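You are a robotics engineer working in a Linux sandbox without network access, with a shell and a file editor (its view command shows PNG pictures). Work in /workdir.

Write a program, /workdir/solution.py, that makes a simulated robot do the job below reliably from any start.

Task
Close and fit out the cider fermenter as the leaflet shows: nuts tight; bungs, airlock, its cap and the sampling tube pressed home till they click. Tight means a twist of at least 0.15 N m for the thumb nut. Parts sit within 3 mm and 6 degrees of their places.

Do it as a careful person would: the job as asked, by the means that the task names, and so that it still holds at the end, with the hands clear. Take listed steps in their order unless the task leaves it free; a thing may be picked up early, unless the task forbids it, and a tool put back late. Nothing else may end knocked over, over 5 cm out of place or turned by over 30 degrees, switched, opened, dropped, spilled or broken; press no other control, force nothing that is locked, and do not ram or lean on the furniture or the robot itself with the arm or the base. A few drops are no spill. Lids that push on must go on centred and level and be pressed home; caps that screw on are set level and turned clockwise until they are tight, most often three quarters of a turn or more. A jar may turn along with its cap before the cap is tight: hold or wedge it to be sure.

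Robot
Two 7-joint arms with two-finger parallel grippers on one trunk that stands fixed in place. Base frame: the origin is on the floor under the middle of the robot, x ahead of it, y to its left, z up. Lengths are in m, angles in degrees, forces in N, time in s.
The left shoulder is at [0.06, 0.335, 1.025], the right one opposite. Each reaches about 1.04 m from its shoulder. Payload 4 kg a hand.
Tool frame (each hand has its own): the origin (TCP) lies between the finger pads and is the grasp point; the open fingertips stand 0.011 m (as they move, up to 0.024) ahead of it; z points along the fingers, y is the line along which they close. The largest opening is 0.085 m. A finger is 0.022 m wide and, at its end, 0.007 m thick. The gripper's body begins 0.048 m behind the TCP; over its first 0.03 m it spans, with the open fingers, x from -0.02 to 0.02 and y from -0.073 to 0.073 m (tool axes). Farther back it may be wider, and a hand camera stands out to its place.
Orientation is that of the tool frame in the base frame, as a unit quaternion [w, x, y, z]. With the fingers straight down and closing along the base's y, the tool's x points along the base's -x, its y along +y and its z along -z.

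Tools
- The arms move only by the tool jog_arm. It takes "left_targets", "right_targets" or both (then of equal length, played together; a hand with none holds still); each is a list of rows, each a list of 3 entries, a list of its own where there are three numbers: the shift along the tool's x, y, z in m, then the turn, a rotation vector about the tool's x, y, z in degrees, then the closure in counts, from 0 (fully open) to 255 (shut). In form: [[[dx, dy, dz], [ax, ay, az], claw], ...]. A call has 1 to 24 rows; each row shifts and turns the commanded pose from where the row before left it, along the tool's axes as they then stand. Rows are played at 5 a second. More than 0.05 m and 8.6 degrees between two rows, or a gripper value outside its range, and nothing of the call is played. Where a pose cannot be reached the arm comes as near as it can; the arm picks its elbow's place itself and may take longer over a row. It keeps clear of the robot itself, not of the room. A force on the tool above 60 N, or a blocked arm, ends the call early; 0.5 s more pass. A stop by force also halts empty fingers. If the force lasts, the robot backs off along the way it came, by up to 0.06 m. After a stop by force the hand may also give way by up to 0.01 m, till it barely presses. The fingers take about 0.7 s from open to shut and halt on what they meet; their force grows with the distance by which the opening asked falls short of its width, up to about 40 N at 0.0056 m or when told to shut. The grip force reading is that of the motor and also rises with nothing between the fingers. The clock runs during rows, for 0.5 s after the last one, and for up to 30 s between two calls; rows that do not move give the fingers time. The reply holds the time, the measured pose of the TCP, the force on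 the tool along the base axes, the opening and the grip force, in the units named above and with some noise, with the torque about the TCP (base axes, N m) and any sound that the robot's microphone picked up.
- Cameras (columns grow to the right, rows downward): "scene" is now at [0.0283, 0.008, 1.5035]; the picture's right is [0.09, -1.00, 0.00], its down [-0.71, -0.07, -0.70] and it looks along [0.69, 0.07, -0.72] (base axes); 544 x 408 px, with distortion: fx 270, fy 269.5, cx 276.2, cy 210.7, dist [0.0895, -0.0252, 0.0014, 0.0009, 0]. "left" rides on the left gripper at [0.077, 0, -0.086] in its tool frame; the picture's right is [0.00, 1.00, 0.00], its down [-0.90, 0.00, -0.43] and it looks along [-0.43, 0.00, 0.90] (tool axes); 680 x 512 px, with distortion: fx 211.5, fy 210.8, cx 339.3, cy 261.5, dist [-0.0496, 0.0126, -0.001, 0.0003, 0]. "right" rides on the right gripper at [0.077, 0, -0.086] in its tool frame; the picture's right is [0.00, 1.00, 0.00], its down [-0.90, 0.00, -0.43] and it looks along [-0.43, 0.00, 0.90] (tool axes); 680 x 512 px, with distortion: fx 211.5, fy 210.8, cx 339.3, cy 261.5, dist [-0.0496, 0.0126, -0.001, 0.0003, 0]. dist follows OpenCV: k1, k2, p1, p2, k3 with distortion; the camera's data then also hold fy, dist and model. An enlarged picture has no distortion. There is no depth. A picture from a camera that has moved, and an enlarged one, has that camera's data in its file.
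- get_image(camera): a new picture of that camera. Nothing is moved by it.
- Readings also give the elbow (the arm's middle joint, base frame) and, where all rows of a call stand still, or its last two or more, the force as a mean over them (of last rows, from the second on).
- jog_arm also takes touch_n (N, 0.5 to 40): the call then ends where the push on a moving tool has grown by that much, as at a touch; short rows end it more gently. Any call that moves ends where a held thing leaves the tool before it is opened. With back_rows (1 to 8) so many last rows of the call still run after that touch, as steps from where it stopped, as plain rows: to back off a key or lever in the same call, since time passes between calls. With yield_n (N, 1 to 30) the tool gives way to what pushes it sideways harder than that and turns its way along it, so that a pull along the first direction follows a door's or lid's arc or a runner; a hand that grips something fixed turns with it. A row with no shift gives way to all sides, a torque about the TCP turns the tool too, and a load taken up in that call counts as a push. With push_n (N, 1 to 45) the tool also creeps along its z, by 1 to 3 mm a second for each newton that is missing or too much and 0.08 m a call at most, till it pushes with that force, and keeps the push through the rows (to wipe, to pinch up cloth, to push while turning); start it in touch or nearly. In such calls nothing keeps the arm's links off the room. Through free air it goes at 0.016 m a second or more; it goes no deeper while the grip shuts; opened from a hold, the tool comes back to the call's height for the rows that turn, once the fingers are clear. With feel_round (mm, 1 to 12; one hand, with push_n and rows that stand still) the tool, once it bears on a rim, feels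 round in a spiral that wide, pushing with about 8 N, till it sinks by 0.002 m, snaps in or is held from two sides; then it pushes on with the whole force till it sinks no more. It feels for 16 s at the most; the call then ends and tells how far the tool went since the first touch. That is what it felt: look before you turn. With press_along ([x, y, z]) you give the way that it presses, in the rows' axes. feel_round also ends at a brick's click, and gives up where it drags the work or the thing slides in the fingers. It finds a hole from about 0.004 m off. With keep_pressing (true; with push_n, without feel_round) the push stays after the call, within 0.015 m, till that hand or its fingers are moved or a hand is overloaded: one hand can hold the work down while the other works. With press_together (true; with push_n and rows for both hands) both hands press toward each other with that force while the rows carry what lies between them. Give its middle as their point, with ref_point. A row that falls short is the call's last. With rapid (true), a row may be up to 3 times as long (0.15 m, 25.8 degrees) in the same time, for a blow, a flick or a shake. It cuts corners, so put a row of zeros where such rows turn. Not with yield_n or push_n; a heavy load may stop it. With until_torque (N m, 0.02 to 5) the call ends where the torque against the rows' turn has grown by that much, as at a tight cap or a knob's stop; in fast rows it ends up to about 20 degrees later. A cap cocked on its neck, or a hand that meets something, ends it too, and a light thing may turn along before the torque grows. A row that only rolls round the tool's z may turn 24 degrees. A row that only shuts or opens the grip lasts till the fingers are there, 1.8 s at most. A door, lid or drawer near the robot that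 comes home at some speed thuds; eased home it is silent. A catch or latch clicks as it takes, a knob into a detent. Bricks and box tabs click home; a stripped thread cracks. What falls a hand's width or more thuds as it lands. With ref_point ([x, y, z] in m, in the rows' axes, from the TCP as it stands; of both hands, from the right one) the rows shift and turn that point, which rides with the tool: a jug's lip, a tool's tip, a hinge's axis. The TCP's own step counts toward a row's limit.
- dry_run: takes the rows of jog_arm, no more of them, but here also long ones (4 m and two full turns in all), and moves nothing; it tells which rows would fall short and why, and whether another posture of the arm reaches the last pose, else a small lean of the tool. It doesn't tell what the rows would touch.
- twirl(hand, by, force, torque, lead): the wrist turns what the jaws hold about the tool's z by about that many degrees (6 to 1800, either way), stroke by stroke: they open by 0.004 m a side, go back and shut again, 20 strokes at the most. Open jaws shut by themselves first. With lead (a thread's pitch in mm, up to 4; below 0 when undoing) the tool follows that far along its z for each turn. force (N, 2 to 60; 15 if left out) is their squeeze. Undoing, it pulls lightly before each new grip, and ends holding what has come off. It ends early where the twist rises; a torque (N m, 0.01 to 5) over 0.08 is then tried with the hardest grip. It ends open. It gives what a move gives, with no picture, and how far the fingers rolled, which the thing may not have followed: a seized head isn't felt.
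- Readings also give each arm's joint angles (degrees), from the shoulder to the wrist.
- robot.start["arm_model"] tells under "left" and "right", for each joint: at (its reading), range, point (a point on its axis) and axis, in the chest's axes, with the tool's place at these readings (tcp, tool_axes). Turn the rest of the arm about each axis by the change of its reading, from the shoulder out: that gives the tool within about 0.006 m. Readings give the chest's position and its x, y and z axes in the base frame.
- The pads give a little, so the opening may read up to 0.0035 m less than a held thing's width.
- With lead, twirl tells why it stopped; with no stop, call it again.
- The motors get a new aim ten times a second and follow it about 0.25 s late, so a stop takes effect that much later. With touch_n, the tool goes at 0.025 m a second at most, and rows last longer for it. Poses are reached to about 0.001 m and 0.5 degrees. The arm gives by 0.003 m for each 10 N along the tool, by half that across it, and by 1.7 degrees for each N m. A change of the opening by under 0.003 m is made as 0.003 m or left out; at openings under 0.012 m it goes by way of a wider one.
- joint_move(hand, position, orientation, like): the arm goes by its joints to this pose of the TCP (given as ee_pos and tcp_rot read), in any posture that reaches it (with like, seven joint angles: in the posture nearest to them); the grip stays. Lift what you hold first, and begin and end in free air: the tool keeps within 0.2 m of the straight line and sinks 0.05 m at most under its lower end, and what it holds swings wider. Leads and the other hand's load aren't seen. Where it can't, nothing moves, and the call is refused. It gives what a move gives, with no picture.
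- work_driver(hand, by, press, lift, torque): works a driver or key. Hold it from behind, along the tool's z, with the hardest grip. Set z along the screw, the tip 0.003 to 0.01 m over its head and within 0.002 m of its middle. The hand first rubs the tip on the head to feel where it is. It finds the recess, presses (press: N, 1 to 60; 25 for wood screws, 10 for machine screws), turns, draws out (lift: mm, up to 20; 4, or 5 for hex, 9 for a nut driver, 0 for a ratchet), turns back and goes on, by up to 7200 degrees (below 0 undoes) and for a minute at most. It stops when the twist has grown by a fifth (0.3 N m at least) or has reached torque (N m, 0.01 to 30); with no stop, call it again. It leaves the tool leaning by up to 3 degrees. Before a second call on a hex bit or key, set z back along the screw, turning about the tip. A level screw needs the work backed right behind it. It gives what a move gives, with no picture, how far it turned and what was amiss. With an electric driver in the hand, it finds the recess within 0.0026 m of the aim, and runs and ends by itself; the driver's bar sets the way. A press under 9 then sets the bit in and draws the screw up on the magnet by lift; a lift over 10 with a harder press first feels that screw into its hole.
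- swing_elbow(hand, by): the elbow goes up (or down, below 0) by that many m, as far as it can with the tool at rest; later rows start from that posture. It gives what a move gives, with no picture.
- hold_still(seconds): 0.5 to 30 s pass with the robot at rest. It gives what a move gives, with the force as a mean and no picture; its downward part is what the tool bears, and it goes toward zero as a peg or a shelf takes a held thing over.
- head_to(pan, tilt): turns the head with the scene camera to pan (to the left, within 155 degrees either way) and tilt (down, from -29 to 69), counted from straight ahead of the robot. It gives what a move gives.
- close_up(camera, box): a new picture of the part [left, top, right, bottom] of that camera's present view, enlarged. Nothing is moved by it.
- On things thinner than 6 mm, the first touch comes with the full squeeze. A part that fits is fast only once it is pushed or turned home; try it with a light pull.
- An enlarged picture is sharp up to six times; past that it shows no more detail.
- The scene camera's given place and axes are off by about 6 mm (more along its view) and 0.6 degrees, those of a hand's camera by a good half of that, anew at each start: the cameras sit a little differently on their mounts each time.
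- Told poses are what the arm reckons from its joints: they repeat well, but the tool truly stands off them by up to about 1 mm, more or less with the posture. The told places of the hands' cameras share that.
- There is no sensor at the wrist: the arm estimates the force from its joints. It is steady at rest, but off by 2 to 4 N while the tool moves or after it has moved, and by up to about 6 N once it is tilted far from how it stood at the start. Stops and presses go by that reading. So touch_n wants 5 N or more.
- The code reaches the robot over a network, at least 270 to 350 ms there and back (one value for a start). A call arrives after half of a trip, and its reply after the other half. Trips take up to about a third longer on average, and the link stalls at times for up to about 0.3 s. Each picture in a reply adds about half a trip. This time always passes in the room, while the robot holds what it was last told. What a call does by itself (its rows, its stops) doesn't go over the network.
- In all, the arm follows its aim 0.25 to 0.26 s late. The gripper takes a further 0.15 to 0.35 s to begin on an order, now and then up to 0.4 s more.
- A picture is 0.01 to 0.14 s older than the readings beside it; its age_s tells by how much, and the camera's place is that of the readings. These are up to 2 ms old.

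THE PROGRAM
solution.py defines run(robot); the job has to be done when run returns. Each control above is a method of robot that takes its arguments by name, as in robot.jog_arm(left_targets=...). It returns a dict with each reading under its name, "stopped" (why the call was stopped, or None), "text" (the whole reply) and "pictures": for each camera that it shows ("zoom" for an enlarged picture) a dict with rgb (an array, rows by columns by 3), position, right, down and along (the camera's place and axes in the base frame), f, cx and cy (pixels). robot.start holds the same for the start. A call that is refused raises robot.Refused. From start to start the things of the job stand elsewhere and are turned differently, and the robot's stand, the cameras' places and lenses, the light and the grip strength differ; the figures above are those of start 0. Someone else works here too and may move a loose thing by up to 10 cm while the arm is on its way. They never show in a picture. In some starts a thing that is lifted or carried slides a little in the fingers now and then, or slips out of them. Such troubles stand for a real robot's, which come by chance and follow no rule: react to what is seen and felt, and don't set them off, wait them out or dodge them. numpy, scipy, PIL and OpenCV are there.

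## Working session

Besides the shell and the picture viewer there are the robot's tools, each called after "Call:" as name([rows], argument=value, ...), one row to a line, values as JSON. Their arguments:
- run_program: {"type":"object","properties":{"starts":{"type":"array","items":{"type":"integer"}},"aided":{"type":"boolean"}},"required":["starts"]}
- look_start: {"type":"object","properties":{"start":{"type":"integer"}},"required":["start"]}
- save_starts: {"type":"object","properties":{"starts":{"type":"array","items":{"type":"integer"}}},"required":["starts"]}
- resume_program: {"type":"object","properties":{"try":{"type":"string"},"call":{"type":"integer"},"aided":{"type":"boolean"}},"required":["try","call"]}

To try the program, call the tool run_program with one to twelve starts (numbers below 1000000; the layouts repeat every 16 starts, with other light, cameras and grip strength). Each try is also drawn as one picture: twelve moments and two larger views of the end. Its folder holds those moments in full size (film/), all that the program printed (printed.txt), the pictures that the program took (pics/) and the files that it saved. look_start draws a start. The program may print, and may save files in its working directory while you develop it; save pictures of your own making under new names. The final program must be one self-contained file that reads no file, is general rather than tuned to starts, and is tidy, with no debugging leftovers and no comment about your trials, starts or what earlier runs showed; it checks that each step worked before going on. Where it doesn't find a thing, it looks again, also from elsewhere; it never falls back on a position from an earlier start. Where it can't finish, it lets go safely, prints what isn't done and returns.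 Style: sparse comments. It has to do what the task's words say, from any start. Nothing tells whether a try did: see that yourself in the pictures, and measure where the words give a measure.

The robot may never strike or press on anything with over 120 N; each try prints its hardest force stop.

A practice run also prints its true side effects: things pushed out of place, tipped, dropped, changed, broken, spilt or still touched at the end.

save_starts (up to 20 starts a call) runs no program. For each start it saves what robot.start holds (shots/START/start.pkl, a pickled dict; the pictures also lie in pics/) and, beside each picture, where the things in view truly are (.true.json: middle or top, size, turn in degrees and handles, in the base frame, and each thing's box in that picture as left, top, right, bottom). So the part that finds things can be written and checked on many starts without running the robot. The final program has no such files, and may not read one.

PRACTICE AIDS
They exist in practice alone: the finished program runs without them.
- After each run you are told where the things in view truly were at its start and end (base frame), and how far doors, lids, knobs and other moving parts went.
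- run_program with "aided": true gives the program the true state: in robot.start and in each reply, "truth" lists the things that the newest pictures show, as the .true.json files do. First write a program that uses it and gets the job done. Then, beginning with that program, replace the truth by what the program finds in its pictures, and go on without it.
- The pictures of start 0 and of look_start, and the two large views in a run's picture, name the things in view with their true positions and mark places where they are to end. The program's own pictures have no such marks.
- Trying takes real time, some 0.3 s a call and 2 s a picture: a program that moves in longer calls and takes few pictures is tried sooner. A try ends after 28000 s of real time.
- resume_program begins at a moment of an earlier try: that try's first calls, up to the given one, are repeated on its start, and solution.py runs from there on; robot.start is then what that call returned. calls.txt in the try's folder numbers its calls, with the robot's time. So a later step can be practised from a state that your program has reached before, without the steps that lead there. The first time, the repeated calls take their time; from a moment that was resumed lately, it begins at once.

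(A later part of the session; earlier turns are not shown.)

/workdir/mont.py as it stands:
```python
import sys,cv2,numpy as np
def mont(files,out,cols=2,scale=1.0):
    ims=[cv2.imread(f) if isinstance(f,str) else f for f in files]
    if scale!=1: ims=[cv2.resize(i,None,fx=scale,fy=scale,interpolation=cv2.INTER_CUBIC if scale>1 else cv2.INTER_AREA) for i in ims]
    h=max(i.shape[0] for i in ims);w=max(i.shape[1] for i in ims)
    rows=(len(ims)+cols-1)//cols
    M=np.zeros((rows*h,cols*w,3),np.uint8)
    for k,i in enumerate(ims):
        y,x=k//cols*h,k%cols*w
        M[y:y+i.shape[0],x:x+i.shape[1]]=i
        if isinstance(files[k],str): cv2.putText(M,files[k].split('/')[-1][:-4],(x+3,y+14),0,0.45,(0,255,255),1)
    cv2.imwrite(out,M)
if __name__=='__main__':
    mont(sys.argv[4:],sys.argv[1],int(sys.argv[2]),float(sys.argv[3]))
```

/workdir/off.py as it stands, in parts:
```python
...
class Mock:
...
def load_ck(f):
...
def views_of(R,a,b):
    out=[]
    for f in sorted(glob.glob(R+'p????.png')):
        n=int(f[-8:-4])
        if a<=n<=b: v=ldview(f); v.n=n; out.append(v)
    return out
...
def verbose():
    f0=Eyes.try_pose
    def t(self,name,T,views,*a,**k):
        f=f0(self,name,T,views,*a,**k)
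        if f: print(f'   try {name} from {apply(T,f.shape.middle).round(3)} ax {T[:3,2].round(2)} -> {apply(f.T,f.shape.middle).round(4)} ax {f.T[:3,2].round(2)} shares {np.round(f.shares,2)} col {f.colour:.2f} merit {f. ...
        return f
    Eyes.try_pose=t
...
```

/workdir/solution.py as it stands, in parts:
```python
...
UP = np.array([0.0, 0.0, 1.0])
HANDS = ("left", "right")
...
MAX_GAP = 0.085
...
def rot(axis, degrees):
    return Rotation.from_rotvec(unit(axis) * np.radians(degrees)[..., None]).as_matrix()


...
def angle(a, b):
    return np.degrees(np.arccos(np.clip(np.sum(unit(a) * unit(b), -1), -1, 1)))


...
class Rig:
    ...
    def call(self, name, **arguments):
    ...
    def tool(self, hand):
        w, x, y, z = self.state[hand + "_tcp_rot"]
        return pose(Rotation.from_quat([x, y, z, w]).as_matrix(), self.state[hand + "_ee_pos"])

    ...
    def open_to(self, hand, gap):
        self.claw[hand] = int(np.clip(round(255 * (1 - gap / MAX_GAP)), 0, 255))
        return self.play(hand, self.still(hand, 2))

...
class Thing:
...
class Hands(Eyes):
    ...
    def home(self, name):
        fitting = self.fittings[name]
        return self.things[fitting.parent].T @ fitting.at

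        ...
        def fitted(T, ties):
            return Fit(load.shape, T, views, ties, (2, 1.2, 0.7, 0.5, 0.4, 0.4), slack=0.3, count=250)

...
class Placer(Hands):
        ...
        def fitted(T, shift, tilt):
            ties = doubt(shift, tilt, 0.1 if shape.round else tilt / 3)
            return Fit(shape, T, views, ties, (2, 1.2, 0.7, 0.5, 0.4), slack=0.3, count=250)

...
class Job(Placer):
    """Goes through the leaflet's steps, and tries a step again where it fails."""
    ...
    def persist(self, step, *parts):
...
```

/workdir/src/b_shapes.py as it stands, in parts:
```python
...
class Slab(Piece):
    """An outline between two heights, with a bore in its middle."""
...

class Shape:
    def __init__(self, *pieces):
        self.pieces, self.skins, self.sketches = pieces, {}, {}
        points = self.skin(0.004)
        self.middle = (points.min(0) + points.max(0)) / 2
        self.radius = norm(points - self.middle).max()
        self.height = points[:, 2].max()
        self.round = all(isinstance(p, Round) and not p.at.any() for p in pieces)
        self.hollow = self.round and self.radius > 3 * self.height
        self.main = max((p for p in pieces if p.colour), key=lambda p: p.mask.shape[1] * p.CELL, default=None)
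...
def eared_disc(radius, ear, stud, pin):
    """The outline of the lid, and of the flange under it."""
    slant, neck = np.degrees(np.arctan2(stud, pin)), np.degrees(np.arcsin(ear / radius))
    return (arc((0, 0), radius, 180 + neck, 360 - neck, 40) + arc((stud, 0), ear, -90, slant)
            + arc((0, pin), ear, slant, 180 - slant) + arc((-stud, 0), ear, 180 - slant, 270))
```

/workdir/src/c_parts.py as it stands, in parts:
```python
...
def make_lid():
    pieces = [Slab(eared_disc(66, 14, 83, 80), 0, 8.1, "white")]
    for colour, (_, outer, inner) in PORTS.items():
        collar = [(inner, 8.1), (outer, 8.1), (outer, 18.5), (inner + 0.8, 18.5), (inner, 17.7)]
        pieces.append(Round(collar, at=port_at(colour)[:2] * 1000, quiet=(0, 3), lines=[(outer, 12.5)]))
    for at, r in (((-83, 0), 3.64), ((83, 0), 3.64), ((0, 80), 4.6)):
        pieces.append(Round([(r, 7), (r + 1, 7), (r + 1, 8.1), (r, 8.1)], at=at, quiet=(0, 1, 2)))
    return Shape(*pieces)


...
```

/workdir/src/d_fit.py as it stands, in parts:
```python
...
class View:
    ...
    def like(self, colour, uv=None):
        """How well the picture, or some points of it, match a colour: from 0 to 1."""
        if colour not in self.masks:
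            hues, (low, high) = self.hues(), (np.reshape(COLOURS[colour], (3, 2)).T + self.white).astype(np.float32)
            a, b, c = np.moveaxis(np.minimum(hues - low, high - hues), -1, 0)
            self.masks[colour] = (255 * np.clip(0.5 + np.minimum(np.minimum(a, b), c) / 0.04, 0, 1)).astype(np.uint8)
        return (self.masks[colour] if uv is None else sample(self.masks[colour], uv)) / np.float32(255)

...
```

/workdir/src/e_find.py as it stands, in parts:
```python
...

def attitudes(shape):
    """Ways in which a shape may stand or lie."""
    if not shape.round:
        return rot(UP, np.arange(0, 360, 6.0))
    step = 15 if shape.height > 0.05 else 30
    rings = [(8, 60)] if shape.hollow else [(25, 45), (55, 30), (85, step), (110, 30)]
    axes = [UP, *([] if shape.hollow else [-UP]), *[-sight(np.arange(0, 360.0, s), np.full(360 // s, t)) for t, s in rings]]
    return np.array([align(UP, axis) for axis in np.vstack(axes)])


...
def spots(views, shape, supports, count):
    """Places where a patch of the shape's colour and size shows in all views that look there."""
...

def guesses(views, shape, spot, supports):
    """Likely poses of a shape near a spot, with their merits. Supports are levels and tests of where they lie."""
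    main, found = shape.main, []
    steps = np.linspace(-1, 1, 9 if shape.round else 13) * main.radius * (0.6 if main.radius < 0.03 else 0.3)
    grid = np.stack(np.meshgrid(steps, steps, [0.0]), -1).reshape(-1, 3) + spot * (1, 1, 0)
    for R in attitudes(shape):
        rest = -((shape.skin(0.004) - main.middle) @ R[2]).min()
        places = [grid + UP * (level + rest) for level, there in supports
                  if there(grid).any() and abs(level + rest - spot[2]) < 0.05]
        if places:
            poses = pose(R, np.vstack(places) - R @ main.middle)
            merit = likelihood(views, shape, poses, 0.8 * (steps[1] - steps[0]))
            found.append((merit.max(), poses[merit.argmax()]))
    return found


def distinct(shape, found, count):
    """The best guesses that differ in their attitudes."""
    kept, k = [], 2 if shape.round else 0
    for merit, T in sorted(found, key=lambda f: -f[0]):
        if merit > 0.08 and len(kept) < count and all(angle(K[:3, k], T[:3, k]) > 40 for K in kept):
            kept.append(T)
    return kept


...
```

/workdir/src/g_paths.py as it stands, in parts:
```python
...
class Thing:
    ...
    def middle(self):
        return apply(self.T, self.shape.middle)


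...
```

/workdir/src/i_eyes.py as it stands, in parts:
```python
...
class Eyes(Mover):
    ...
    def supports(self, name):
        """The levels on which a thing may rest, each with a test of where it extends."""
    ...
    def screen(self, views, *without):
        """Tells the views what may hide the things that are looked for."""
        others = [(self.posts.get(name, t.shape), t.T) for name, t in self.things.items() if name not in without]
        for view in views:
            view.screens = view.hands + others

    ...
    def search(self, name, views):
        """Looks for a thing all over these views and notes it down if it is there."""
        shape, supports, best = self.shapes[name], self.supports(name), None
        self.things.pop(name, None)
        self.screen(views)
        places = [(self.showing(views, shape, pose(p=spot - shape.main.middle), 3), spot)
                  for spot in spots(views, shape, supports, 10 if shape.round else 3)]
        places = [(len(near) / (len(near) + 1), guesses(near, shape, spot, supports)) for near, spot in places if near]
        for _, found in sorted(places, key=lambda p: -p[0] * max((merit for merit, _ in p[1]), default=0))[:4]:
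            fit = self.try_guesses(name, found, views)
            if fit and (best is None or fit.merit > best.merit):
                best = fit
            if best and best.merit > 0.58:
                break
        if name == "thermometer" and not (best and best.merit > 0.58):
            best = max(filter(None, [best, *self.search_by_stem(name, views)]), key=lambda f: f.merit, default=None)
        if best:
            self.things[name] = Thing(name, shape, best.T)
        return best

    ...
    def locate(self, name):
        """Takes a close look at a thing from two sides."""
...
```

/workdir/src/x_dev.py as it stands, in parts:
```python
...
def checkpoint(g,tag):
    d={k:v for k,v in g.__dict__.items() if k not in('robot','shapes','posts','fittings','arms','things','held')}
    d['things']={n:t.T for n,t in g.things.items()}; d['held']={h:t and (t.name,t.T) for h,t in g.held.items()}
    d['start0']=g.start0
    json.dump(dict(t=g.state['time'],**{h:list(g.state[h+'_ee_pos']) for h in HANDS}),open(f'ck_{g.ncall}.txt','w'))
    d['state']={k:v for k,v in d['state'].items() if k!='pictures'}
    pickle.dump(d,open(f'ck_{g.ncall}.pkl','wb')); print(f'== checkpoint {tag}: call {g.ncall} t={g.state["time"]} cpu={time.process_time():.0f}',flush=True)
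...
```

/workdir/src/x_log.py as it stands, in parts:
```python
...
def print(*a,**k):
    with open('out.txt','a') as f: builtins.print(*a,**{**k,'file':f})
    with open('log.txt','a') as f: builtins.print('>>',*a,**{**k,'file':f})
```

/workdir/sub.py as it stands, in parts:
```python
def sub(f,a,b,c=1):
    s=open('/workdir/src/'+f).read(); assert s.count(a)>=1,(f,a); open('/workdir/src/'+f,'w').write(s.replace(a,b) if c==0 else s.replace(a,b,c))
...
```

View /tmp/m.png

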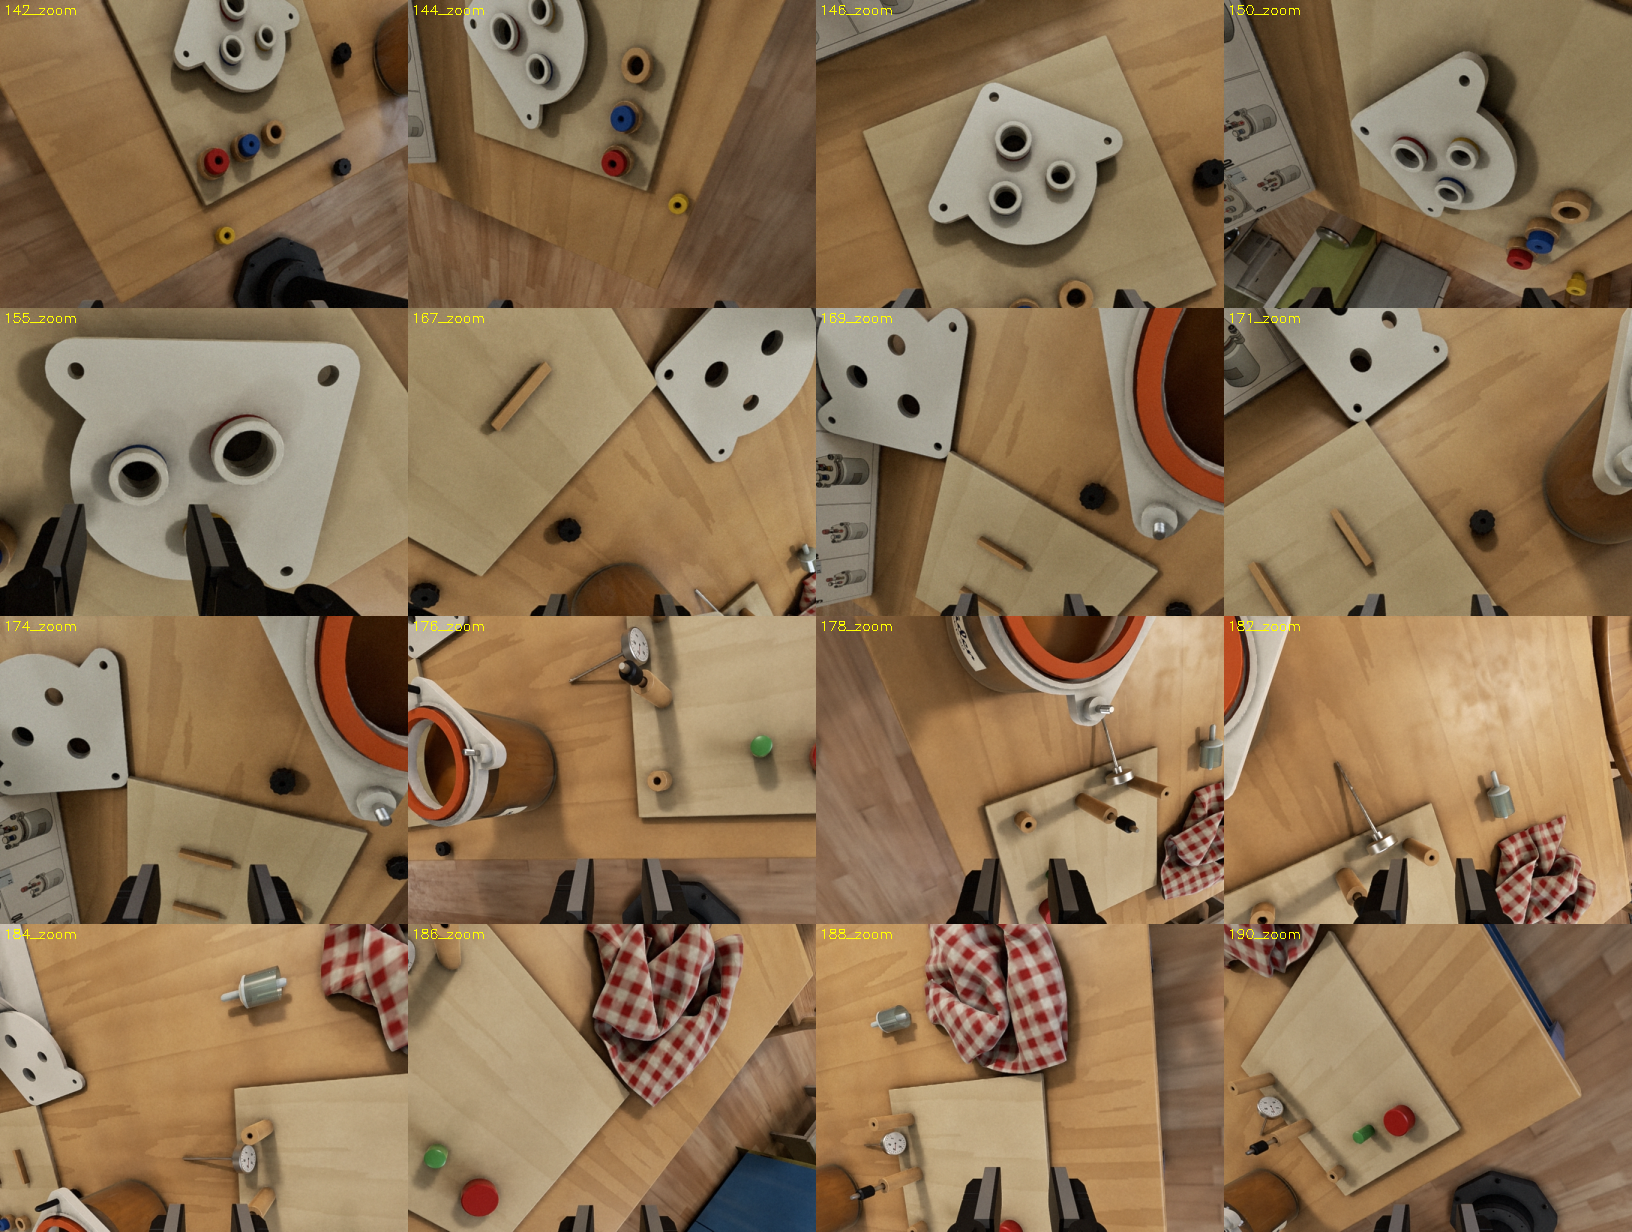

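```bash
cd /workdir && cat build.sh py off.py lg; echo ----; cat src/x_log.py src/x_dev.py src/x_t4.py src/x_t8.py; ls src
```

```text
#!/bin/bash
# build.sh extra... : concatenates the sources into solution.py
cd /workdir/src; cat [a-m]_*.py "$@" > ../solution.py
#!/bin/bash
cd /workdir; OMP_NUM_THREADS=1 PYTHONPATH=/workdir:$PYTHONPATH exec python3 "$@"
import glob,json,pickle,sys,time
for f in sorted(glob.glob('/workdir/src/[a-m]_*.py')): exec(compile(open(f).read(),f,'exec'))
exec(open('/workdir/dev.py').read())
np.set_printoptions(precision=4,suppress=True,linewidth=200)
RUNS={s%16:f'runs/00{7 if s<40 else 8}_start{s}/' for s in range(32,48)}; RUNS[16]='runs/008_start53/'
NM={'cider fermenter':'jar','fermenter lid':'lid','airlock bell':'bell'}
def ldview(f,white=None):
    p=loadpic(f); c=p['camera']
    return View(c,p,np.eye(4),[(Gripper(g,h!=c),np.array(T)) for h,(g,T) in zip(HANDS,p['hands'])],p.get('white') if white is None else white)
class Mock:
    class Refused(Exception): pass
    def __init__(s,n): s.start=pickle.load(open(f'/workdir/shots/{n%16}/start.pkl','rb'))
def truth(s): return json.load(open(f'/workdir/sv/s{5 if s==16 else s}_truth.json'))
def survey(s):
    d=RUNS[s]; st=pickle.load(open(d+'state.pkl','rb'))
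    g=Hands(Mock(5 if s==16 else s)); g.things['jar']=Thing('jar',g.shapes['jar'],st['jar2']); g.table=st['jar2'][2,3]
    V=[ldview(d+f'v{k:02d}') for k in range(st['first'],st['n'])]
    for v in V:
        v.T=v.T@inv(st['mounts'][v.camera])@st['mounts2'][v.camera]; v.white=st['whites2'][v.camera]
    return g,V
def against(s,name,T,shape):
    tn={v:k for k,v in NM.items()}.get(name,name); tn='thumb nut' if name in NUTS else tn
    c=[t for t in truth(s) if t['name']==tn]
    if not c: return 'no truth'
    mid=apply(T,shape.middle); t=min(c,key=lambda t:norm(mid-t['centre']))
    e=(mid-t['centre'])*1000; tilt=angle(T[:3,2],UP)
    bad=norm(e)>4 or abs(tilt-t['tilt'])>10
    return f"err {e.round(1)} tilt {tilt:.0f}/{t['tilt']}"+('' if shape.round else f" yaw {azimuth(T[:3,0]):.0f}/{t['yaw']}")+('  <<<<<<<<' if bad else '')
def known(s,g):
    for n,T in pickle.load(open(f'/tmp/th{s}.pkl','rb')).items(): g.things[n]=Thing(n,g.shapes[n],T)

def load_ck(f):
    d=pickle.load(open(f,'rb'))
    class R:
        start=d['start0']
        class Refused(Exception): pass
    g=Job(R); th,he=d.pop('things'),d.pop('held'); g.__dict__.update(d)
    g.things={n:Thing(n,g.shapes[n],T) for n,T in th.items()}; g.held={h:t and Thing(t[0],g.shapes[t[0]],t[1]) for h,t in he.items()}
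    if not isinstance(g.clutter,dict):
        C=g.clutter; tall=set(map(tuple,C[C[:,2]>g.table+0.06,:2].round(4))); k=np.array([tuple(p) in tall for p in C[:,:2].round(4)],bool)
        g.clutter={'cloth':C[~k],'sheet':C[k]}
    return g
def views_of(R,a,b):
    out=[]
    for f in sorted(glob.glob(R+'p????.png')):
        n=int(f[-8:-4])
        if a<=n<=b: v=ldview(f); v.n=n; out.append(v)
    return out
def cks(R): return sorted(int(f.split('_')[-1][:-4]) for f in glob.glob(R+'ck_*.pkl'))
def topmap(V,z,x0,x1,y0,y1,cell=0.0008):
    X,Y=np.meshgrid(np.arange(x1,x0,-cell),np.arange(y1,y0,-cell),indexing='ij'); out=[]
    for v in V:
        uv=v.project(np.stack([X,Y,0*X+z],-1)).astype(np.float32); m=cv2.remap(v.rgb[:,:,::-1],uv[...,0],uv[...,1],cv2.INTER_LINEAR)
        cv2.putText(m,str(getattr(v,'n','')),(3,14),0,0.5,(0,255,255),1); out.append(m)
    return out
def verbose():
    f0=Eyes.try_pose
    def t(self,name,T,views,*a,**k):
        f=f0(self,name,T,views,*a,**k)
        if f: print(f'   try {name} from {apply(T,f.shape.middle).round(3)} ax {T[:3,2].round(2)} -> {apply(f.T,f.shape.middle).round(4)} ax {f.T[:3,2].round(2)} shares {np.round(f.shares,2)} col {f.colour:.2f} merit {f.merit:.2f}')
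        return f
    Eyes.try_pose=t
import re as _re
def call_state(R,n):
    for l in open(R+'log.txt'):
        if l.startswith(f'#{n} '): return l.split()[2],np.array(eval(_re.search(r' p=(\[.*?\])',l)[1])),np.array(eval(_re.search(r' q=(\[.*?\])',l)[1]),float),float(_re.search(r'gap=([0-9.]+)',l)[1])
def tool_at(R,n,pic):
    h,p,q,gap=call_state(R,n); d=json.load(open(R+f'p{pic:04d}.json')); T=np.array(d['hands'][HANDS.index(h)][1]); T[:3,3]=p; return T,gap
def nearest(g,T,gap,extra={}):
    H=Gripper(gap); res=[]
    for name,P in {**{n:apply(t.T,t.shape.skin(0.002)) for n,t in g.things.items()},**extra}.items():
        X=apply(inv(T),P); d=norm(np.maximum(np.abs(X[:,None]-H.centres)-H.halves,0)); i,b=np.unravel_index(d.argmin(),d.shape)
        res.append((d.min(),name,b,X[i],P[i]))
    for d,name,b,X,P in sorted(res,key=lambda r:r[0])[:3]: print(f'    {name} {d*1000:.1f} mm box {b} tool {np.round(X*1000)} at {P.round(3)}')
    C=apply(T,H.corners.reshape(-1,3)); low=C[:,2]-g.floor(C,0); print('    floor',round(low.min()*1000,1),'box',low.argmin()//8,'tilt',round(angle(T[:3,2],-UP)),'y.z',T[2,1].round(2))

def surveys():
    """(tag, layout, job with the jar only, views) for all saved surveys"""
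    for R in sorted(glob.glob('runs/0[2-9][5-9]_start*/')+glob.glob('runs/0[3-9][0-4]_start*/')):
        c=cks(R)
        if not c or c[0]>70: continue
        g=load_ck(R+f'ck_{c[0]}.pkl')
        if 'lid board' not in g.things: continue
        g.things={'jar':g.things['jar']}; g.clutter={'cloth':np.zeros((0,3))}
        yield R[5:-1],int(R.split('start')[1][:-1])%16,g,views_of(R,0,c[0])[-16:]
    for s in range(17):
        g,V=survey(s)
        for k,v in enumerate(V): v.n=k
        yield f'sv{s}',s,g,V
#!/bin/bash
# lg RUN a b : condensed log lines of calls a..b
awk -v a=$2 -v b=$3 '/^#/{n=substr($1,2)+0} n>=a && n<=b' /workdir/runs/$1/log.txt | grep -v "^   try\|^>>  *p\[" | sed -E "s/'like': \[[^]]*\]//; s/ M=\[[^]]*\]//; s/'position': /to /; s/'box'.*//; s/ gf=[0-9.]*//; s/; the commanded pose is now the measured one//; s/jog_arm/jog/; s/joint_move/jm/" | cut -c1-${4:-230}
----

import json, os, time
np.set_printoptions(precision=4, suppress=True, linewidth=200)
_call=Rig.call
def _logged(self,name,**kw):
    n=self.__dict__['ncall']=self.__dict__.get('ncall',0)+1
    try: r=_call(self,name,**kw)
    except Refusal as e:
        self.ncall-=1
        open('log.txt','a').write(f'REFUSED {name} {e} '+(f"{kw['hand']} from {self.joints(kw['hand']).round().tolist()} to {np.round(kw['like']).tolist()} other {self.joints(OTHER[kw['hand']]).round().tolist()}" if 'like' in kw else '')+'\n'); raise
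    with open('log.txt','a') as f:
        h=kw.get('hand') or ('left' if 'left_targets' in kw else 'right' if 'right_targets' in kw else None)
        o={k:(np.round(v,3).tolist() if not isinstance(v,(str,bool)) else v) for k,v in kw.items() if not k.endswith('_targets') and k not in('hand','orientation')}
        s=f'#{n} {name} {h or ""} {o}'
        if h and 'time' in r:
            s+=f" rows={len(kw.get(h+'_targets',[]))} t={r['time']} p={r[h+'_ee_pos']} q={np.round(r[h+'_joint angles']).astype(int).tolist()} F={r[h+'_wrist_force']} M={r[h+'_wrist_torque']} gap={r[h+'_finger_gap']} gf={r[h+'_grip_force']}"
            s+=' | '+' ; '.join(l for l in r['text'].split('\n') if not l.startswith(('left_','right_','time','chest','head pan','left joints','right joints','truth')))
        f.write(s+'\n')
    if 'truth' in r: self.truth=r['truth']
    return r
Rig.call=_logged
def save_view(name,v):
    cv2.imwrite(name+'.png',v.rgb[:,:,::-1])
    json.dump(dict(position=v.eye.tolist(),right=v.T[:3,0].tolist(),down=v.T[:3,1].tolist(),along=v.T[:3,2].tolist(),f=v.f,cx=v.centre[0],cy=v.centre[1],camera=v.camera,
       hands=[[float(2*(s.centres[0,1]-s.halves[0,1])),T.tolist()] for s,T in v.hands],white=None if v.white is None else list(map(float,v.white))),open(name+'.json','w'))

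_pic=Rig.picture
def _saved(self,*a,**k):
    v=_pic(self,*a,**k)
    if v is not None:
        json.dump(dict(position=v.eye.tolist(),right=v.T[:3,0].tolist(),down=v.T[:3,1].tolist(),along=v.T[:3,2].tolist(),f=v.f,cx=v.centre[0],cy=v.centre[1],camera=v.camera,
          hands=[[float(2*(s.centres[0,1]-s.halves[0,1])),T.tolist()] for s,T in v.hands],white=None if v.white is None else list(map(float,v.white))),open(f'p{self.ncall:04d}.json','w'))
        cv2.imwrite(f'p{self.ncall:04d}.png',v.rgb[:,:,::-1],[cv2.IMWRITE_PNG_COMPRESSION,1]); v.n=self.ncall
    return v
Rig.picture=_saved
_try=Eyes.try_pose
def _tried(self,name,T,views,*a,**k):
    f=_try(self,name,T,views,*a,**k)
    if f and getattr(self,'table_done',True) and len(views)<6: open('log.txt','a').write(f'   try {name} {[v.n for v in views]} at {apply(f.T,f.shape.middle).round(4)} tilt {angle(f.T[:3,2],UP):.0f} share {f.share:.2f} col {f.colour:.2f} merit {f.merit:.2f}\n')
    return f
Eyes.try_pose=_tried

import builtins
def print(*a,**k):
    with open('out.txt','a') as f: builtins.print(*a,**{**k,'file':f})
    with open('log.txt','a') as f: builtins.print('>>',*a,**{**k,'file':f})
import pickle
def _note(self,tag,place,fit,off,views,unsure):
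    if place: print(f"  p{[v.n for v in views]} place {np.round(place.shares,2)} sh {np.round(norm(np.array(place.shifts))*1000,1).tolist()} part {np.round(fit.shares,2)} off {np.round(off[:3,3]*1000,1)} {np.round(np.degrees(rotvec(off[:3,:3])),1)} u{unsure*1000:.2f}")
    names=['jar',*self.fitted]; jar=self.things['jar'].T
    for v in views:
        n=f"p{v.n:04d}"
        im=v.rgb[:,:,::-1].copy()
        keep=v.screens; v.screens=keep+[(fit.shape,fit.T)]
        v.screens=v.hands+[(fit.shape,fit.T)]
        for u in outline(v,place.shape,place.T,400)[1] if place else (): cv2.circle(im,(int(u[0]*16),int(u[1]*16)),12,(255,255,0),-1,cv2.LINE_AA,4)
        v.screens=keep
        for u in outline(v,fit.shape,fit.T,250)[1]: cv2.circle(im,(int(u[0]*16),int(u[1]*16)),12,(255,0,255),-1,cv2.LINE_AA,4)
        cv2.imwrite(n+'_o.jpg',im)
Job.note=_note
def _oops(self,e):
    import traceback
    print('      at',' < '.join(f'{f.name}:{f.lineno}' for f in traceback.extract_tb(e.__traceback__)[:0:-1]),type(e).__name__,'call',self.ncall); self.troubles=getattr(self,'troubles',0)+1
    checkpoint(self,'trouble')
Job.oops=_oops
def _wrap(cls,n,show):
    f=getattr(cls,n)
    def w(self,*a,**k):
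        r=f(self,*a,**k); print('  ',n,a[0] if a else '',show(self,a,r),'#',self.ncall); return r
    setattr(cls,n,w)
_plan=lambda s,a,r: f"c{r[0]:.1f} {r[1]} tilt {angle(r[2][:3,2],-UP):.0f} w{r[3]*1000:.0f} {'HO'*r[5]}" if len(r)>1 else 'none'
_wrap(Hands,'choose',_plan); _wrap(Hands,'choose_any',_plan); _wrap(Hands,'put_down',lambda s,a,r:''); _wrap(Hands,'pass_over',lambda s,a,r:s.gap(r))
_wrap(Hands,'seize',lambda s,a,r:(a[1].name,s.gap(a[0]))); _wrap(Eyes,'find',lambda s,a,r:s.things[a[0]].middle); _wrap(Placer,'thumb',lambda s,a,r:s.clicked)
def _err(s,n):
    tn={'lid':'fermenter lid','first nut':'thumb nut','second nut':'thumb nut','bell':'airlock bell'}.get(n,n)
    c=[t for t in getattr(s,'truth',[]) if t['name']==tn]
    if not c or n not in s.things: return 'no truth'
    t=min(c,key=lambda t:norm(s.things[n].middle-t['centre'])); return f"err {((s.things[n].middle-t['centre'])*1000).round(1)} tilt {angle(s.things[n].T[:3,2],UP):.0f}/{t['tilt']}"
_wrap(Eyes,'locate',lambda s,a,r:f"{s.things[a[0]].middle.round(3)} m{r.merit:.2f} {_err(s,a[0])}")
_wrap(Placer,'is_home',lambda s,a,r:f"{r} {_err(s,a[0])}")
def checkpoint(g,tag):
    d={k:v for k,v in g.__dict__.items() if k not in('robot','shapes','posts','fittings','arms','things','held')}
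    d['things']={n:t.T for n,t in g.things.items()}; d['held']={h:t and (t.name,t.T) for h,t in g.held.items()}
    d['start0']=g.start0
    json.dump(dict(t=g.state['time'],**{h:list(g.state[h+'_ee_pos']) for h in HANDS}),open(f'ck_{g.ncall}.txt','w'))
    d['state']={k:v for k,v in d['state'].items() if k!='pictures'}
    pickle.dump(d,open(f'ck_{g.ncall}.pkl','wb')); print(f'== checkpoint {tag}: call {g.ncall} t={g.state["time"]} cpu={time.process_time():.0f}',flush=True)
def restore(robot):
    if robot.start['time']==0:
        g=Job(robot); g.start0=robot.start; return g,False
    import glob
    best,least=None,1e9
    for f in sorted(glob.glob('/workdir/runs/*/ck_*.pkl'),key=os.path.getmtime,reverse=True):
        m=f[:-3]+'txt'
        k=json.load(open(m)) if os.path.exists(m) else None
        if k and all(norm(np.array(k[h])-robot.start[h+'_ee_pos'])<0.006 for h in HANDS) and abs(k['t']-robot.start['time'])<8:
            e=sum(norm(np.array(k[h])-robot.start[h+'_ee_pos']) for h in HANDS)*1000+abs(k['t']-robot.start['time'])
            if e<least: best,least=f,e
    builtins.print(best,least,robot.start['time'],[robot.start[h+'_ee_pos'] for h in HANDS])
    d=pickle.load(open(best,'rb')); now=robot.start
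    class R: start=d['start0']
    g=Job(R); g.robot=robot; th,he=d.pop('things'),d.pop('held'); g.__dict__.update(d); g.state=now
    g.doubts=d.get('doubts',[])
    if 'aims' not in d: g.aims={h:g.tool(h) for h in HANDS}
    g.things={n:Thing(n,g.shapes[n],T) for n,T in th.items()}; g.held={h:t and Thing(t[0],g.shapes[t[0]],t[1]) for h,t in he.items()}
    print('resumed',best,now['time'],d['state']['time'])
    return g,True
def show_truth(g,*names):
    r=g.call('get_image',camera='scene')
    for t in r.get('truth',[]):
        if any(n in t['name'] for n in names): print('   truth',t['name'],t['centre'],t.get('yaw'),t.get('tilt'))

def tail(r): return ' ; '.join(l for l in r['text'].split('\n') if not l.startswith(('left_','right_','time','chest','head pan','left joints','right joints','truth')))
def run(robot):
    g,res=restore(robot)
    try: main(g,res)
    except Exception:
        checkpoint(g,'crash'); import traceback; builtins.print(''.join(traceback.format_exc().splitlines(True)[3:]).replace('  File "solution.py", ','').translate({94:None,126:None}))
def main(g,res):
    g.doubts=[]
    try:
        if not res or 'lid board' not in g.things: g.persist(g.survey); checkpoint(g,'survey')
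        for name in g.fittings:
            if name in g.fitted: continue
            if name==NUTS[0] and not g.holder(): g.share_out_nuts()
            g.persist(g.install,name)
            checkpoint(g,name)
            if name==UNTIL: return
        g.review()
    except Trouble as e: print('GIVING UP',e)
    g.wind_up()
    builtins.print('fitted',len(g.fitted),'troubles',getattr(g,'troubles',0),g.doubts,'t',g.state['time'],'cpu',round(time.process_time()))
UNTIL=None
def main(g,res):
    dice=np.random.default_rng(int(abs(g.state['left_ee_pos'][0])*1e4))
    try:
        g.persist(g.survey)
        for name in list(g.fittings)[:3]:
            jar=g.things['jar'].T
            move=shifted(turned(np.eye(4),rot(UP,dice.uniform(-20,20)),jar[:3,3]),dice.uniform(0.03,0.09)*heading(dice.uniform(0,360)))
            for n in ('jar',*g.fitted): g.things[n].T=move@g.things[n].T
            print('BELIEF SHIFTED',(g.things['jar'].T-jar)[:3,3])
            g.persist(g.install,name); checkpoint(g,name)
    except Trouble as e: print('GIVING UP',e)
    g.wind_up()
    builtins.print('fitted',len(g.fitted),'troubles',getattr(g,'troubles',0),g.doubts,'t',g.state['time'],'cpu',round(time.process_time()))
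a_base.py
b_shapes.py
c_parts.py
d_fit.py
e_find.py
f_rig.py
g_paths.py
h_grips.py
i_eyes.py
j_hands.py
k_place.py
l_job.py
x_dev.py
x_geo.py
x_log.py
x_rig0.py
x_survey.py
x_t1.py
x_t2.py
x_t3.py
x_t4.py
x_t5.py
x_t6.py
x_t7.py
x_t8.py
```

```bash
cd /workdir && cat runs/032_start220/pics/174_zoom.json; cat dev.py | head -60; ls *.py
```

```text
{"position": [0.7249, 0.0395, 1.0545], "right": [-0.9623, -0.1767, -0.2067], "down": [-0.2623, 0.8042, 0.5334], "along": [0.0719, 0.5674, -0.8203], "f": 508.6, "cx": 342.3, "cy": 360.8, "age_s": 0.024}import json,glob,pickle,sys,time
import numpy as np,cv2
from mont import mont
def loadpic(f):
    f=f[:-4] if f.endswith('.png') else f
    d={k:(np.array(v) if isinstance(v,list) and k!='hands' else v) for k,v in json.load(open(f+'.json')).items()}
    d['rgb']=cv2.imread(f+'.png')[:,:,::-1].copy()
    return d
def backp(d,uv,z):
    uv=np.atleast_2d(uv).astype(float)
    r=(uv[:,:1]-d['cx'])/d['f']*d['right']+(uv[:,1:]-d['cy'])/d['f']*d['down']+d['along']
    return d['position']+r*((z-d['position'][2])/r[:,2:])
def draw(view,items,scale=1.0,count=400):
    im=cv2.resize(view.rgb[:,:,::-1],None,fx=scale,fy=scale,interpolation=cv2.INTER_CUBIC)
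    for it in items:
        shape,T=it[:2]
        P,uv,n,l=outline(view,shape,T,count)
        for u,v in (uv+0.5)*scale-0.5: cv2.circle(im,(int(u*16),int(v*16)),10,it[2] if len(it)>2 else (255,0,255),-1,cv2.LINE_AA,4)
    return im
def shapefit(build,par,sets,free,iters=4,reach=(1.0,0.7,0.5,0.4)):
    """sets: list of [T,views]; refines free entries of par"""
    for it in range(iters):
        sh=build(par); H=np.eye(len(free))/1.0**2; g=np.zeros(len(free))
        vs=[build({**par,k:par[k]+0.02}) for k in free]
        for S in sets:
            T,views=S[:2]
            f=Fit(sh,T,views,S[2] if len(S)>2 else doubt(0.01,5),reaches=(reach[it],)*2,count=300,slack=2).keep(); S[0]=T=f.T
            Hs=np.zeros((len(free)+6+3*len(views),)*2); gs=np.zeros(len(Hs)); n=len(free)
            Hs[n:n+6,n:n+6]=S[2] if len(S)>2 else doubt(0.01,5)
            for k,(v,Tv) in enumerate(zip(views,f.poses)):
                T0=v.T; v.T=Tv
                eye=apply(inv(T),v.eye); sp=max(sh.radius*6/300,2.5*v.pixel(T[:3,3]))
                raw=lambda s:np.vstack([p.edges(eye,sp)[0] for p in s.pieces])
                p0=raw(sh); P,J,off,w=f.measure(v,reach[it]/1000,300)
                if len(P):
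                    from scipy.spatial import cKDTree
                    sp=max(sh.radius*6/300,2.5*v.pixel(apply(T,sh.middle))); p0=raw(sh)
                    idx=cKDTree(apply(T,p0)).query(P)[1]
                    rows=np.zeros((len(P),len(Hs)))
                    for j,s in enumerate(vs):
                        p1=raw(s)
                        if len(p1)==len(p0): rows[:,j]=np.sum(J*((p1-p0)[idx]@T[:3,:3].T),1)/0.02
                    rows[:,n:n+6]=np.hstack([J,np.cross(P-apply(T,sh.middle),J)]); rows[:,n+6+3*k:n+9+3*k]=-J
                    Hs+=rows.T@(rows*w[:,None]); gs+=rows.T@(off*w)
                Hs[n+6+3*k:n+9+3*k,n+6+3*k:n+9+3*k]+=np.eye(3)/(2*Fit.SLACK[v.camera])**2
                v.T=T0
            K=Hs[:n,n:]@np.linalg.inv(Hs[n:,n:]); H+=Hs[:n,:n]-K@Hs[n:,:n]; g+=gs[:n]-K@gs[n:]
        d=np.linalg.solve(H,g)
        for k,x in zip(free,d): par[k]+=x
    sd=np.sqrt(np.diag(np.linalg.inv(H)))
    print(' '.join(f'{k}={par[k]:.2f}({s:.2f})' for k,s in zip(free,sd)))
    return par
crop.py
dev.py
lint.py
mont.py
off.py
solution.py
sub.py
t_all.py
t_cal.py
t_choose.py
t_clut.py
t_col.py
t_col2.py
t_crop.py
t_dbg.py
t_edge.py
t_geo.py
t_geo2.py
t_geo3.py
t_geo4.py
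t_geo5.py
t_grip.py
t_jar.py
t_kin.py
t_mock.py
t_mock2.py
t_plan.py
t_prof.py
t_ref.py
t_search.py
t_spot.py
```

```bash
cd /workdir && cp -r src bak/src8 && cat > /tmp/e1.py <<'EOF'
from sub import *
sub('b_shapes.py','''class Shape:
    def __init__(self, *pieces):''','''class Plate(Slab):
    """A slab that may show either face."""

    def skin(self, spacing):
        points = super().skin(spacing)
        return np.unique(np.vstack([points, points * (1, 1, 0) + UP * self.heights[0]]), axis=0)


class Shape:
    def __init__(self, *pieces):''')
sub('c_parts.py','''pieces = [Slab(eared_disc(66, 14, 83, 80), 0, 8.1, "white")]''','''pieces = [Plate(eared_disc(66, 14, 83, 80), 0, 8.1, "white")]''')
sub('c_parts.py','''quiet=(0, 3), lines=[(outer, 12.5)]))''','''quiet=(0, 3), lines=[(outer, 12.5), (inner, 0)]))''')
sub('c_parts.py','''at=at, quiet=(0, 1, 2)))''','''at=at, quiet=(0, 1, 2), lines=[(r, 0)]))''')
sub('e_find.py','''def attitudes(shape):
    """Ways in which a shape may stand or lie."""
    if not shape.round:
        return rot(UP, np.arange(0, 360, 6.0))
''','''def attitudes(shape, fallen=False):
    """Ways in which a shape may stand or lie."""
    if not shape.round:
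        turns = rot(UP, np.arange(0, 360, 6.0))
        return np.vstack([turns, turns @ rot([1, 0, 0], 180.0)]) if fallen else turns
''')
sub('e_find.py','''def guesses(views, shape, spot, supports):''','''def guesses(views, shape, spot, supports, fallen=False):''')
sub('e_find.py','''    for R in attitudes(shape):
        rest''','''    for R in attitudes(shape, fallen):
        rest''')
sub('e_find.py','''    kept, k = [], 2 if shape.round else 0
    for merit, T in sorted(found, key=lambda f: -f[0]):
        if merit > 0.08 and len(kept) < count and all(angle(K[:3, k], T[:3, k]) > 40 for K in kept):
''','''    kept, axes = [], [2] if shape.round else [0, 2]
    for merit, T in sorted(found, key=lambda f: -f[0]):
        if merit > 0.08 and len(kept) < count and all(angle(K.T[axes, :3], T.T[axes, :3]).max() > 40 for K in kept):
''')
sub('i_eyes.py','''        places = [(len(near) / (len(near) + 1), guesses(near, shape, spot, supports)) for near, spot in places if near]
''','''        fallen = name in self.lifted and name not in self.fitted
        places = [(len(near) / (len(near) + 1), guesses(near, shape, spot, supports, fallen)) for near, spot in places if near]
''')
EOF
PYTHONPATH=/workdir python3 /tmp/e1.py
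cat > src/x_t9.py <<'EOF'
def run(robot):
    class R: start=pickle.load(open('/workdir/shots/12/start.pkl','rb'))
    builtins.print([k for k in robot.start if not k.startswith(('left','right'))], list(robot.start.get('pictures',{})))
    g=Job(R); g.robot=robot; g.start0=R.start; g.state=robot.start; g.aims={h:g.tool(h) for h in HANDS}; g.ncall=136
    g.call('hold_still',seconds=0.5)
    for h in HANDS: g.open_to(h,MAX_GAP)
    g.lifted={'lid','seal ring'}
    try:
        g.persist(g.survey)
        g.things['seal ring']=Thing('seal ring',g.shapes['seal ring'],g.home('seal ring')); g.fitted.append('seal ring')
        checkpoint(g,'survey')
        g.locate('lid'); checkpoint(g,'located')
        builtins.print(g.things['lid'].T, g.things['lid'].middle, list(g.things))
    except Exception:
        checkpoint(g,'crash'); import traceback; builtins.print(traceback.format_exc())
EOF
./build.sh x_log.py x_dev.py x_t9.py; python3 -m py_compile solution.py
```

```text
(no output)
```

Call:
resume_program(try="032_start220", call=136, aided=true)

```text
start 220: the program ran to its end; ended at 2833 s after 1024 calls; force stops 0; side effects: none; picture: runs/033_start220/film.png
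truly, at the start (base frame, m): cider fermenter middle [0.66, 0.02, 0.828], turned -90.0 degrees; seal ring middle [0.795, -0.365, 0.754], turned 164.0 degrees; fermenter lid middle [0.755, 0.336, 0.771], turned -88.0 degrees; airlock bell middle [0.623, -0.312, 0.767], turned 95.0 degrees; thermometer middle [0.75, -0.14, 0.756], turned 32.0 degrees; thumb nut middle [0.683, 0.16, 0.749], turned 158.0 degrees; thumb nut middle [0.526, 0.225, 0.749], turned 170.0 degrees; red bung middle [0.612, 0.436, 0.764], turned -88.0 degrees; blue bung middle [0.614, 0.384, 0.764], turned -88.0 degrees; yellow bung middle [0.52, 0.46, 0.753], turned -63.0 degrees; airlock body middle [0.939, -0.212, 0.756], turned 180.0 degrees; airlock cap middle [0.607, -0.374, 0.762], turned -97.0 degrees; sampling tube middle [0.697, -0.212, 0.81], turned -92.0 degrees; airlock board middle [0.693, -0.306, 0.78], turned -92.0 degrees
truly, at the end (base frame, m): cider fermenter middle [0.66, 0.02, 0.828], turned -90.0 degrees; seal ring middle [0.647, 0.021, 0.891], turned 180.0 degrees; fermenter lid middle [0.92, 0.165, 0.764], turned -124.0 degrees; airlock bell middle [0.623, -0.312, 0.767], turned 95.0 degrees; thermometer middle [0.75, -0.14, 0.756], turned 32.0 degrees; thumb nut middle [0.683, 0.16, 0.749], turned 158.0 degrees; thumb nut middle [0.526, 0.225, 0.749], turned 170.0 degrees; red bung middle [0.612, 0.436, 0.764], turned -88.0 degrees; blue bung middle [0.614, 0.384, 0.764], turned -88.0 degrees; yellow bung middle [0.52, 0.46, 0.753], turned -63.0 degrees; airlock body middle [0.939, -0.212, 0.756], turned 180.0 degrees; airlock cap middle [0.607, -0.374, 0.762], turned -97.0 degrees; sampling tube middle [0.697, -0.212, 0.81], turned -92.0 degrees; airlock board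 middle [0.693, -0.306, 0.78], turned -92.0 degrees; lid board middle [0.711, 0.335, 0.752], turned -88.0 degrees
['stopped', 'text', 'time', 'chest position', 'chest axes', 'head pan, tilt', 'truth', 'pictures', 'arm_model'] []
Traceback (most recent call last):
  File "solution.py", line 2746, in run
    g.persist(g.survey)
    ~~~~~~~~~^^^^^^^^^^
  File "solution.py", line 2576, in persist
    raise Trouble("it failed too often")
<run_path>.Trouble: it failed too often
```

```bash
cd /workdir; head -30 runs/033_start220/out.txt; grep "try lid " runs/033_start220/log.txt | head; ls runs/033_start220/*.pkl
```

```text
Trouble: the lid board was not found.
      at find:1771 < w:2688 < survey:2480 Trouble call 251
== checkpoint trouble: call 251 t=594.1 cpu=70
Trouble: the lid board was not found.
      at find:1771 < w:2688 < survey:2480 Trouble call 364
== checkpoint trouble: call 364 t=872.9 cpu=132
Trouble: the lid board was not found.
      at find:1771 < w:2688 < survey:2480 Trouble call 479
== checkpoint trouble: call 479 t=1155.6 cpu=196
Trouble: the lid board was not found.
      at find:1771 < w:2688 < survey:2480 Trouble call 592
== checkpoint trouble: call 592 t=1438.0 cpu=260
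Trouble: the lid board was not found.
      at find:1771 < w:2688 < survey:2480 Trouble call 705
== checkpoint trouble: call 705 t=1718.3 cpu=325
Trouble: the lid board was not found.
      at find:1771 < w:2688 < survey:2480 Trouble call 820
== checkpoint trouble: call 820 t=2001.7 cpu=388
Trouble: the lid board was not found.
      at find:1771 < w:2688 < survey:2480 Trouble call 933
== checkpoint trouble: call 933 t=2271.1 cpu=443
Trouble: the lid board was not found.
      at find:1771 < w:2688 < survey:2480 Trouble call 1048
== checkpoint trouble: call 1048 t=2552.3 cpu=506
Trouble: the lid board was not found.
      at find:1771 < w:2688 < survey:2480 Trouble call 1160
== checkpoint trouble: call 1160 t=2832.4 cpu=560
== checkpoint crash: call 1160 t=2832.4 cpu=560
runs/033_start220/ck_1048.pkl
runs/033_start220/ck_1160.pkl
runs/033_start220/ck_251.pkl
runs/033_start220/ck_364.pkl
runs/033_start220/ck_479.pkl
runs/033_start220/ck_592.pkl
runs/033_start220/ck_705.pkl
runs/033_start220/ck_820.pkl
runs/033_start220/ck_933.pkl
```

```bash
cd /workdir && cat > t_flip.py <<'EOF'
from off import *
R='runs/033_start220/'
g=load_ck(R+'ck_251.pkl'); print({n:t.middle.round(3).tolist() for n,t in g.things.items()}); print(g.whites)
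V=views_of(R,137,251); print([v.n for v in V])
V=V[-16:]
verbose()
for name in ('lid board','lid'):
    g.things.pop(name,None); g.screen(V); sh=g.shapes[name]
    print(name,np.round(spots(V,sh,g.supports(name),3),3))
    t0=time.time(); f=g.search(name,V); print(f and f.merit, time.time()-t0)
cv2.imwrite('/tmp/a.png',np.vstack([np.hstack([cv2.resize(np.hstack([v.rgb[:,:,::-1],np.dstack([(v.like('board')*255).astype(np.uint8),0*v.rgb[...,0],(v.like('white')*255).astype(np.uint8)])]),None,fx=.5,fy=.5) for v in V[k:k+2]]) for k in (8,10,12,14)]))
EOF
./py t_flip.py
```

```text
{'jar': [0.66, 0.021, 0.828], 'blue bung': [0.683, 0.161, 0.744], 'bell': [0.633, 0.073, 0.758]}
{'scene': array([0.0326, 0.0721, 5.2523], dtype=float32), 'right': array([0.8546, 0.7277, 5.2123], dtype=float32), 'left': array([0.8223, 0.7056, 5.1374], dtype=float32)}
[142, 143, 145, 147, 149, 151, 154, 156, 158, 160, 162, 164, 166, 168, 170, 172, 174, 176, 179, 181, 183, 185, 187, 189, 191, 193, 195, 197, 199, 201, 203, 205, 207, 209, 211, 213, 215, 217, 219, 221, 223, 225, 227, 229, 231, 233, 235, 237, 239, 241, 243, 245, 247, 249, 251]
lid board []
None 0.06017494201660156
lid []
None 0.06889486312866211
```

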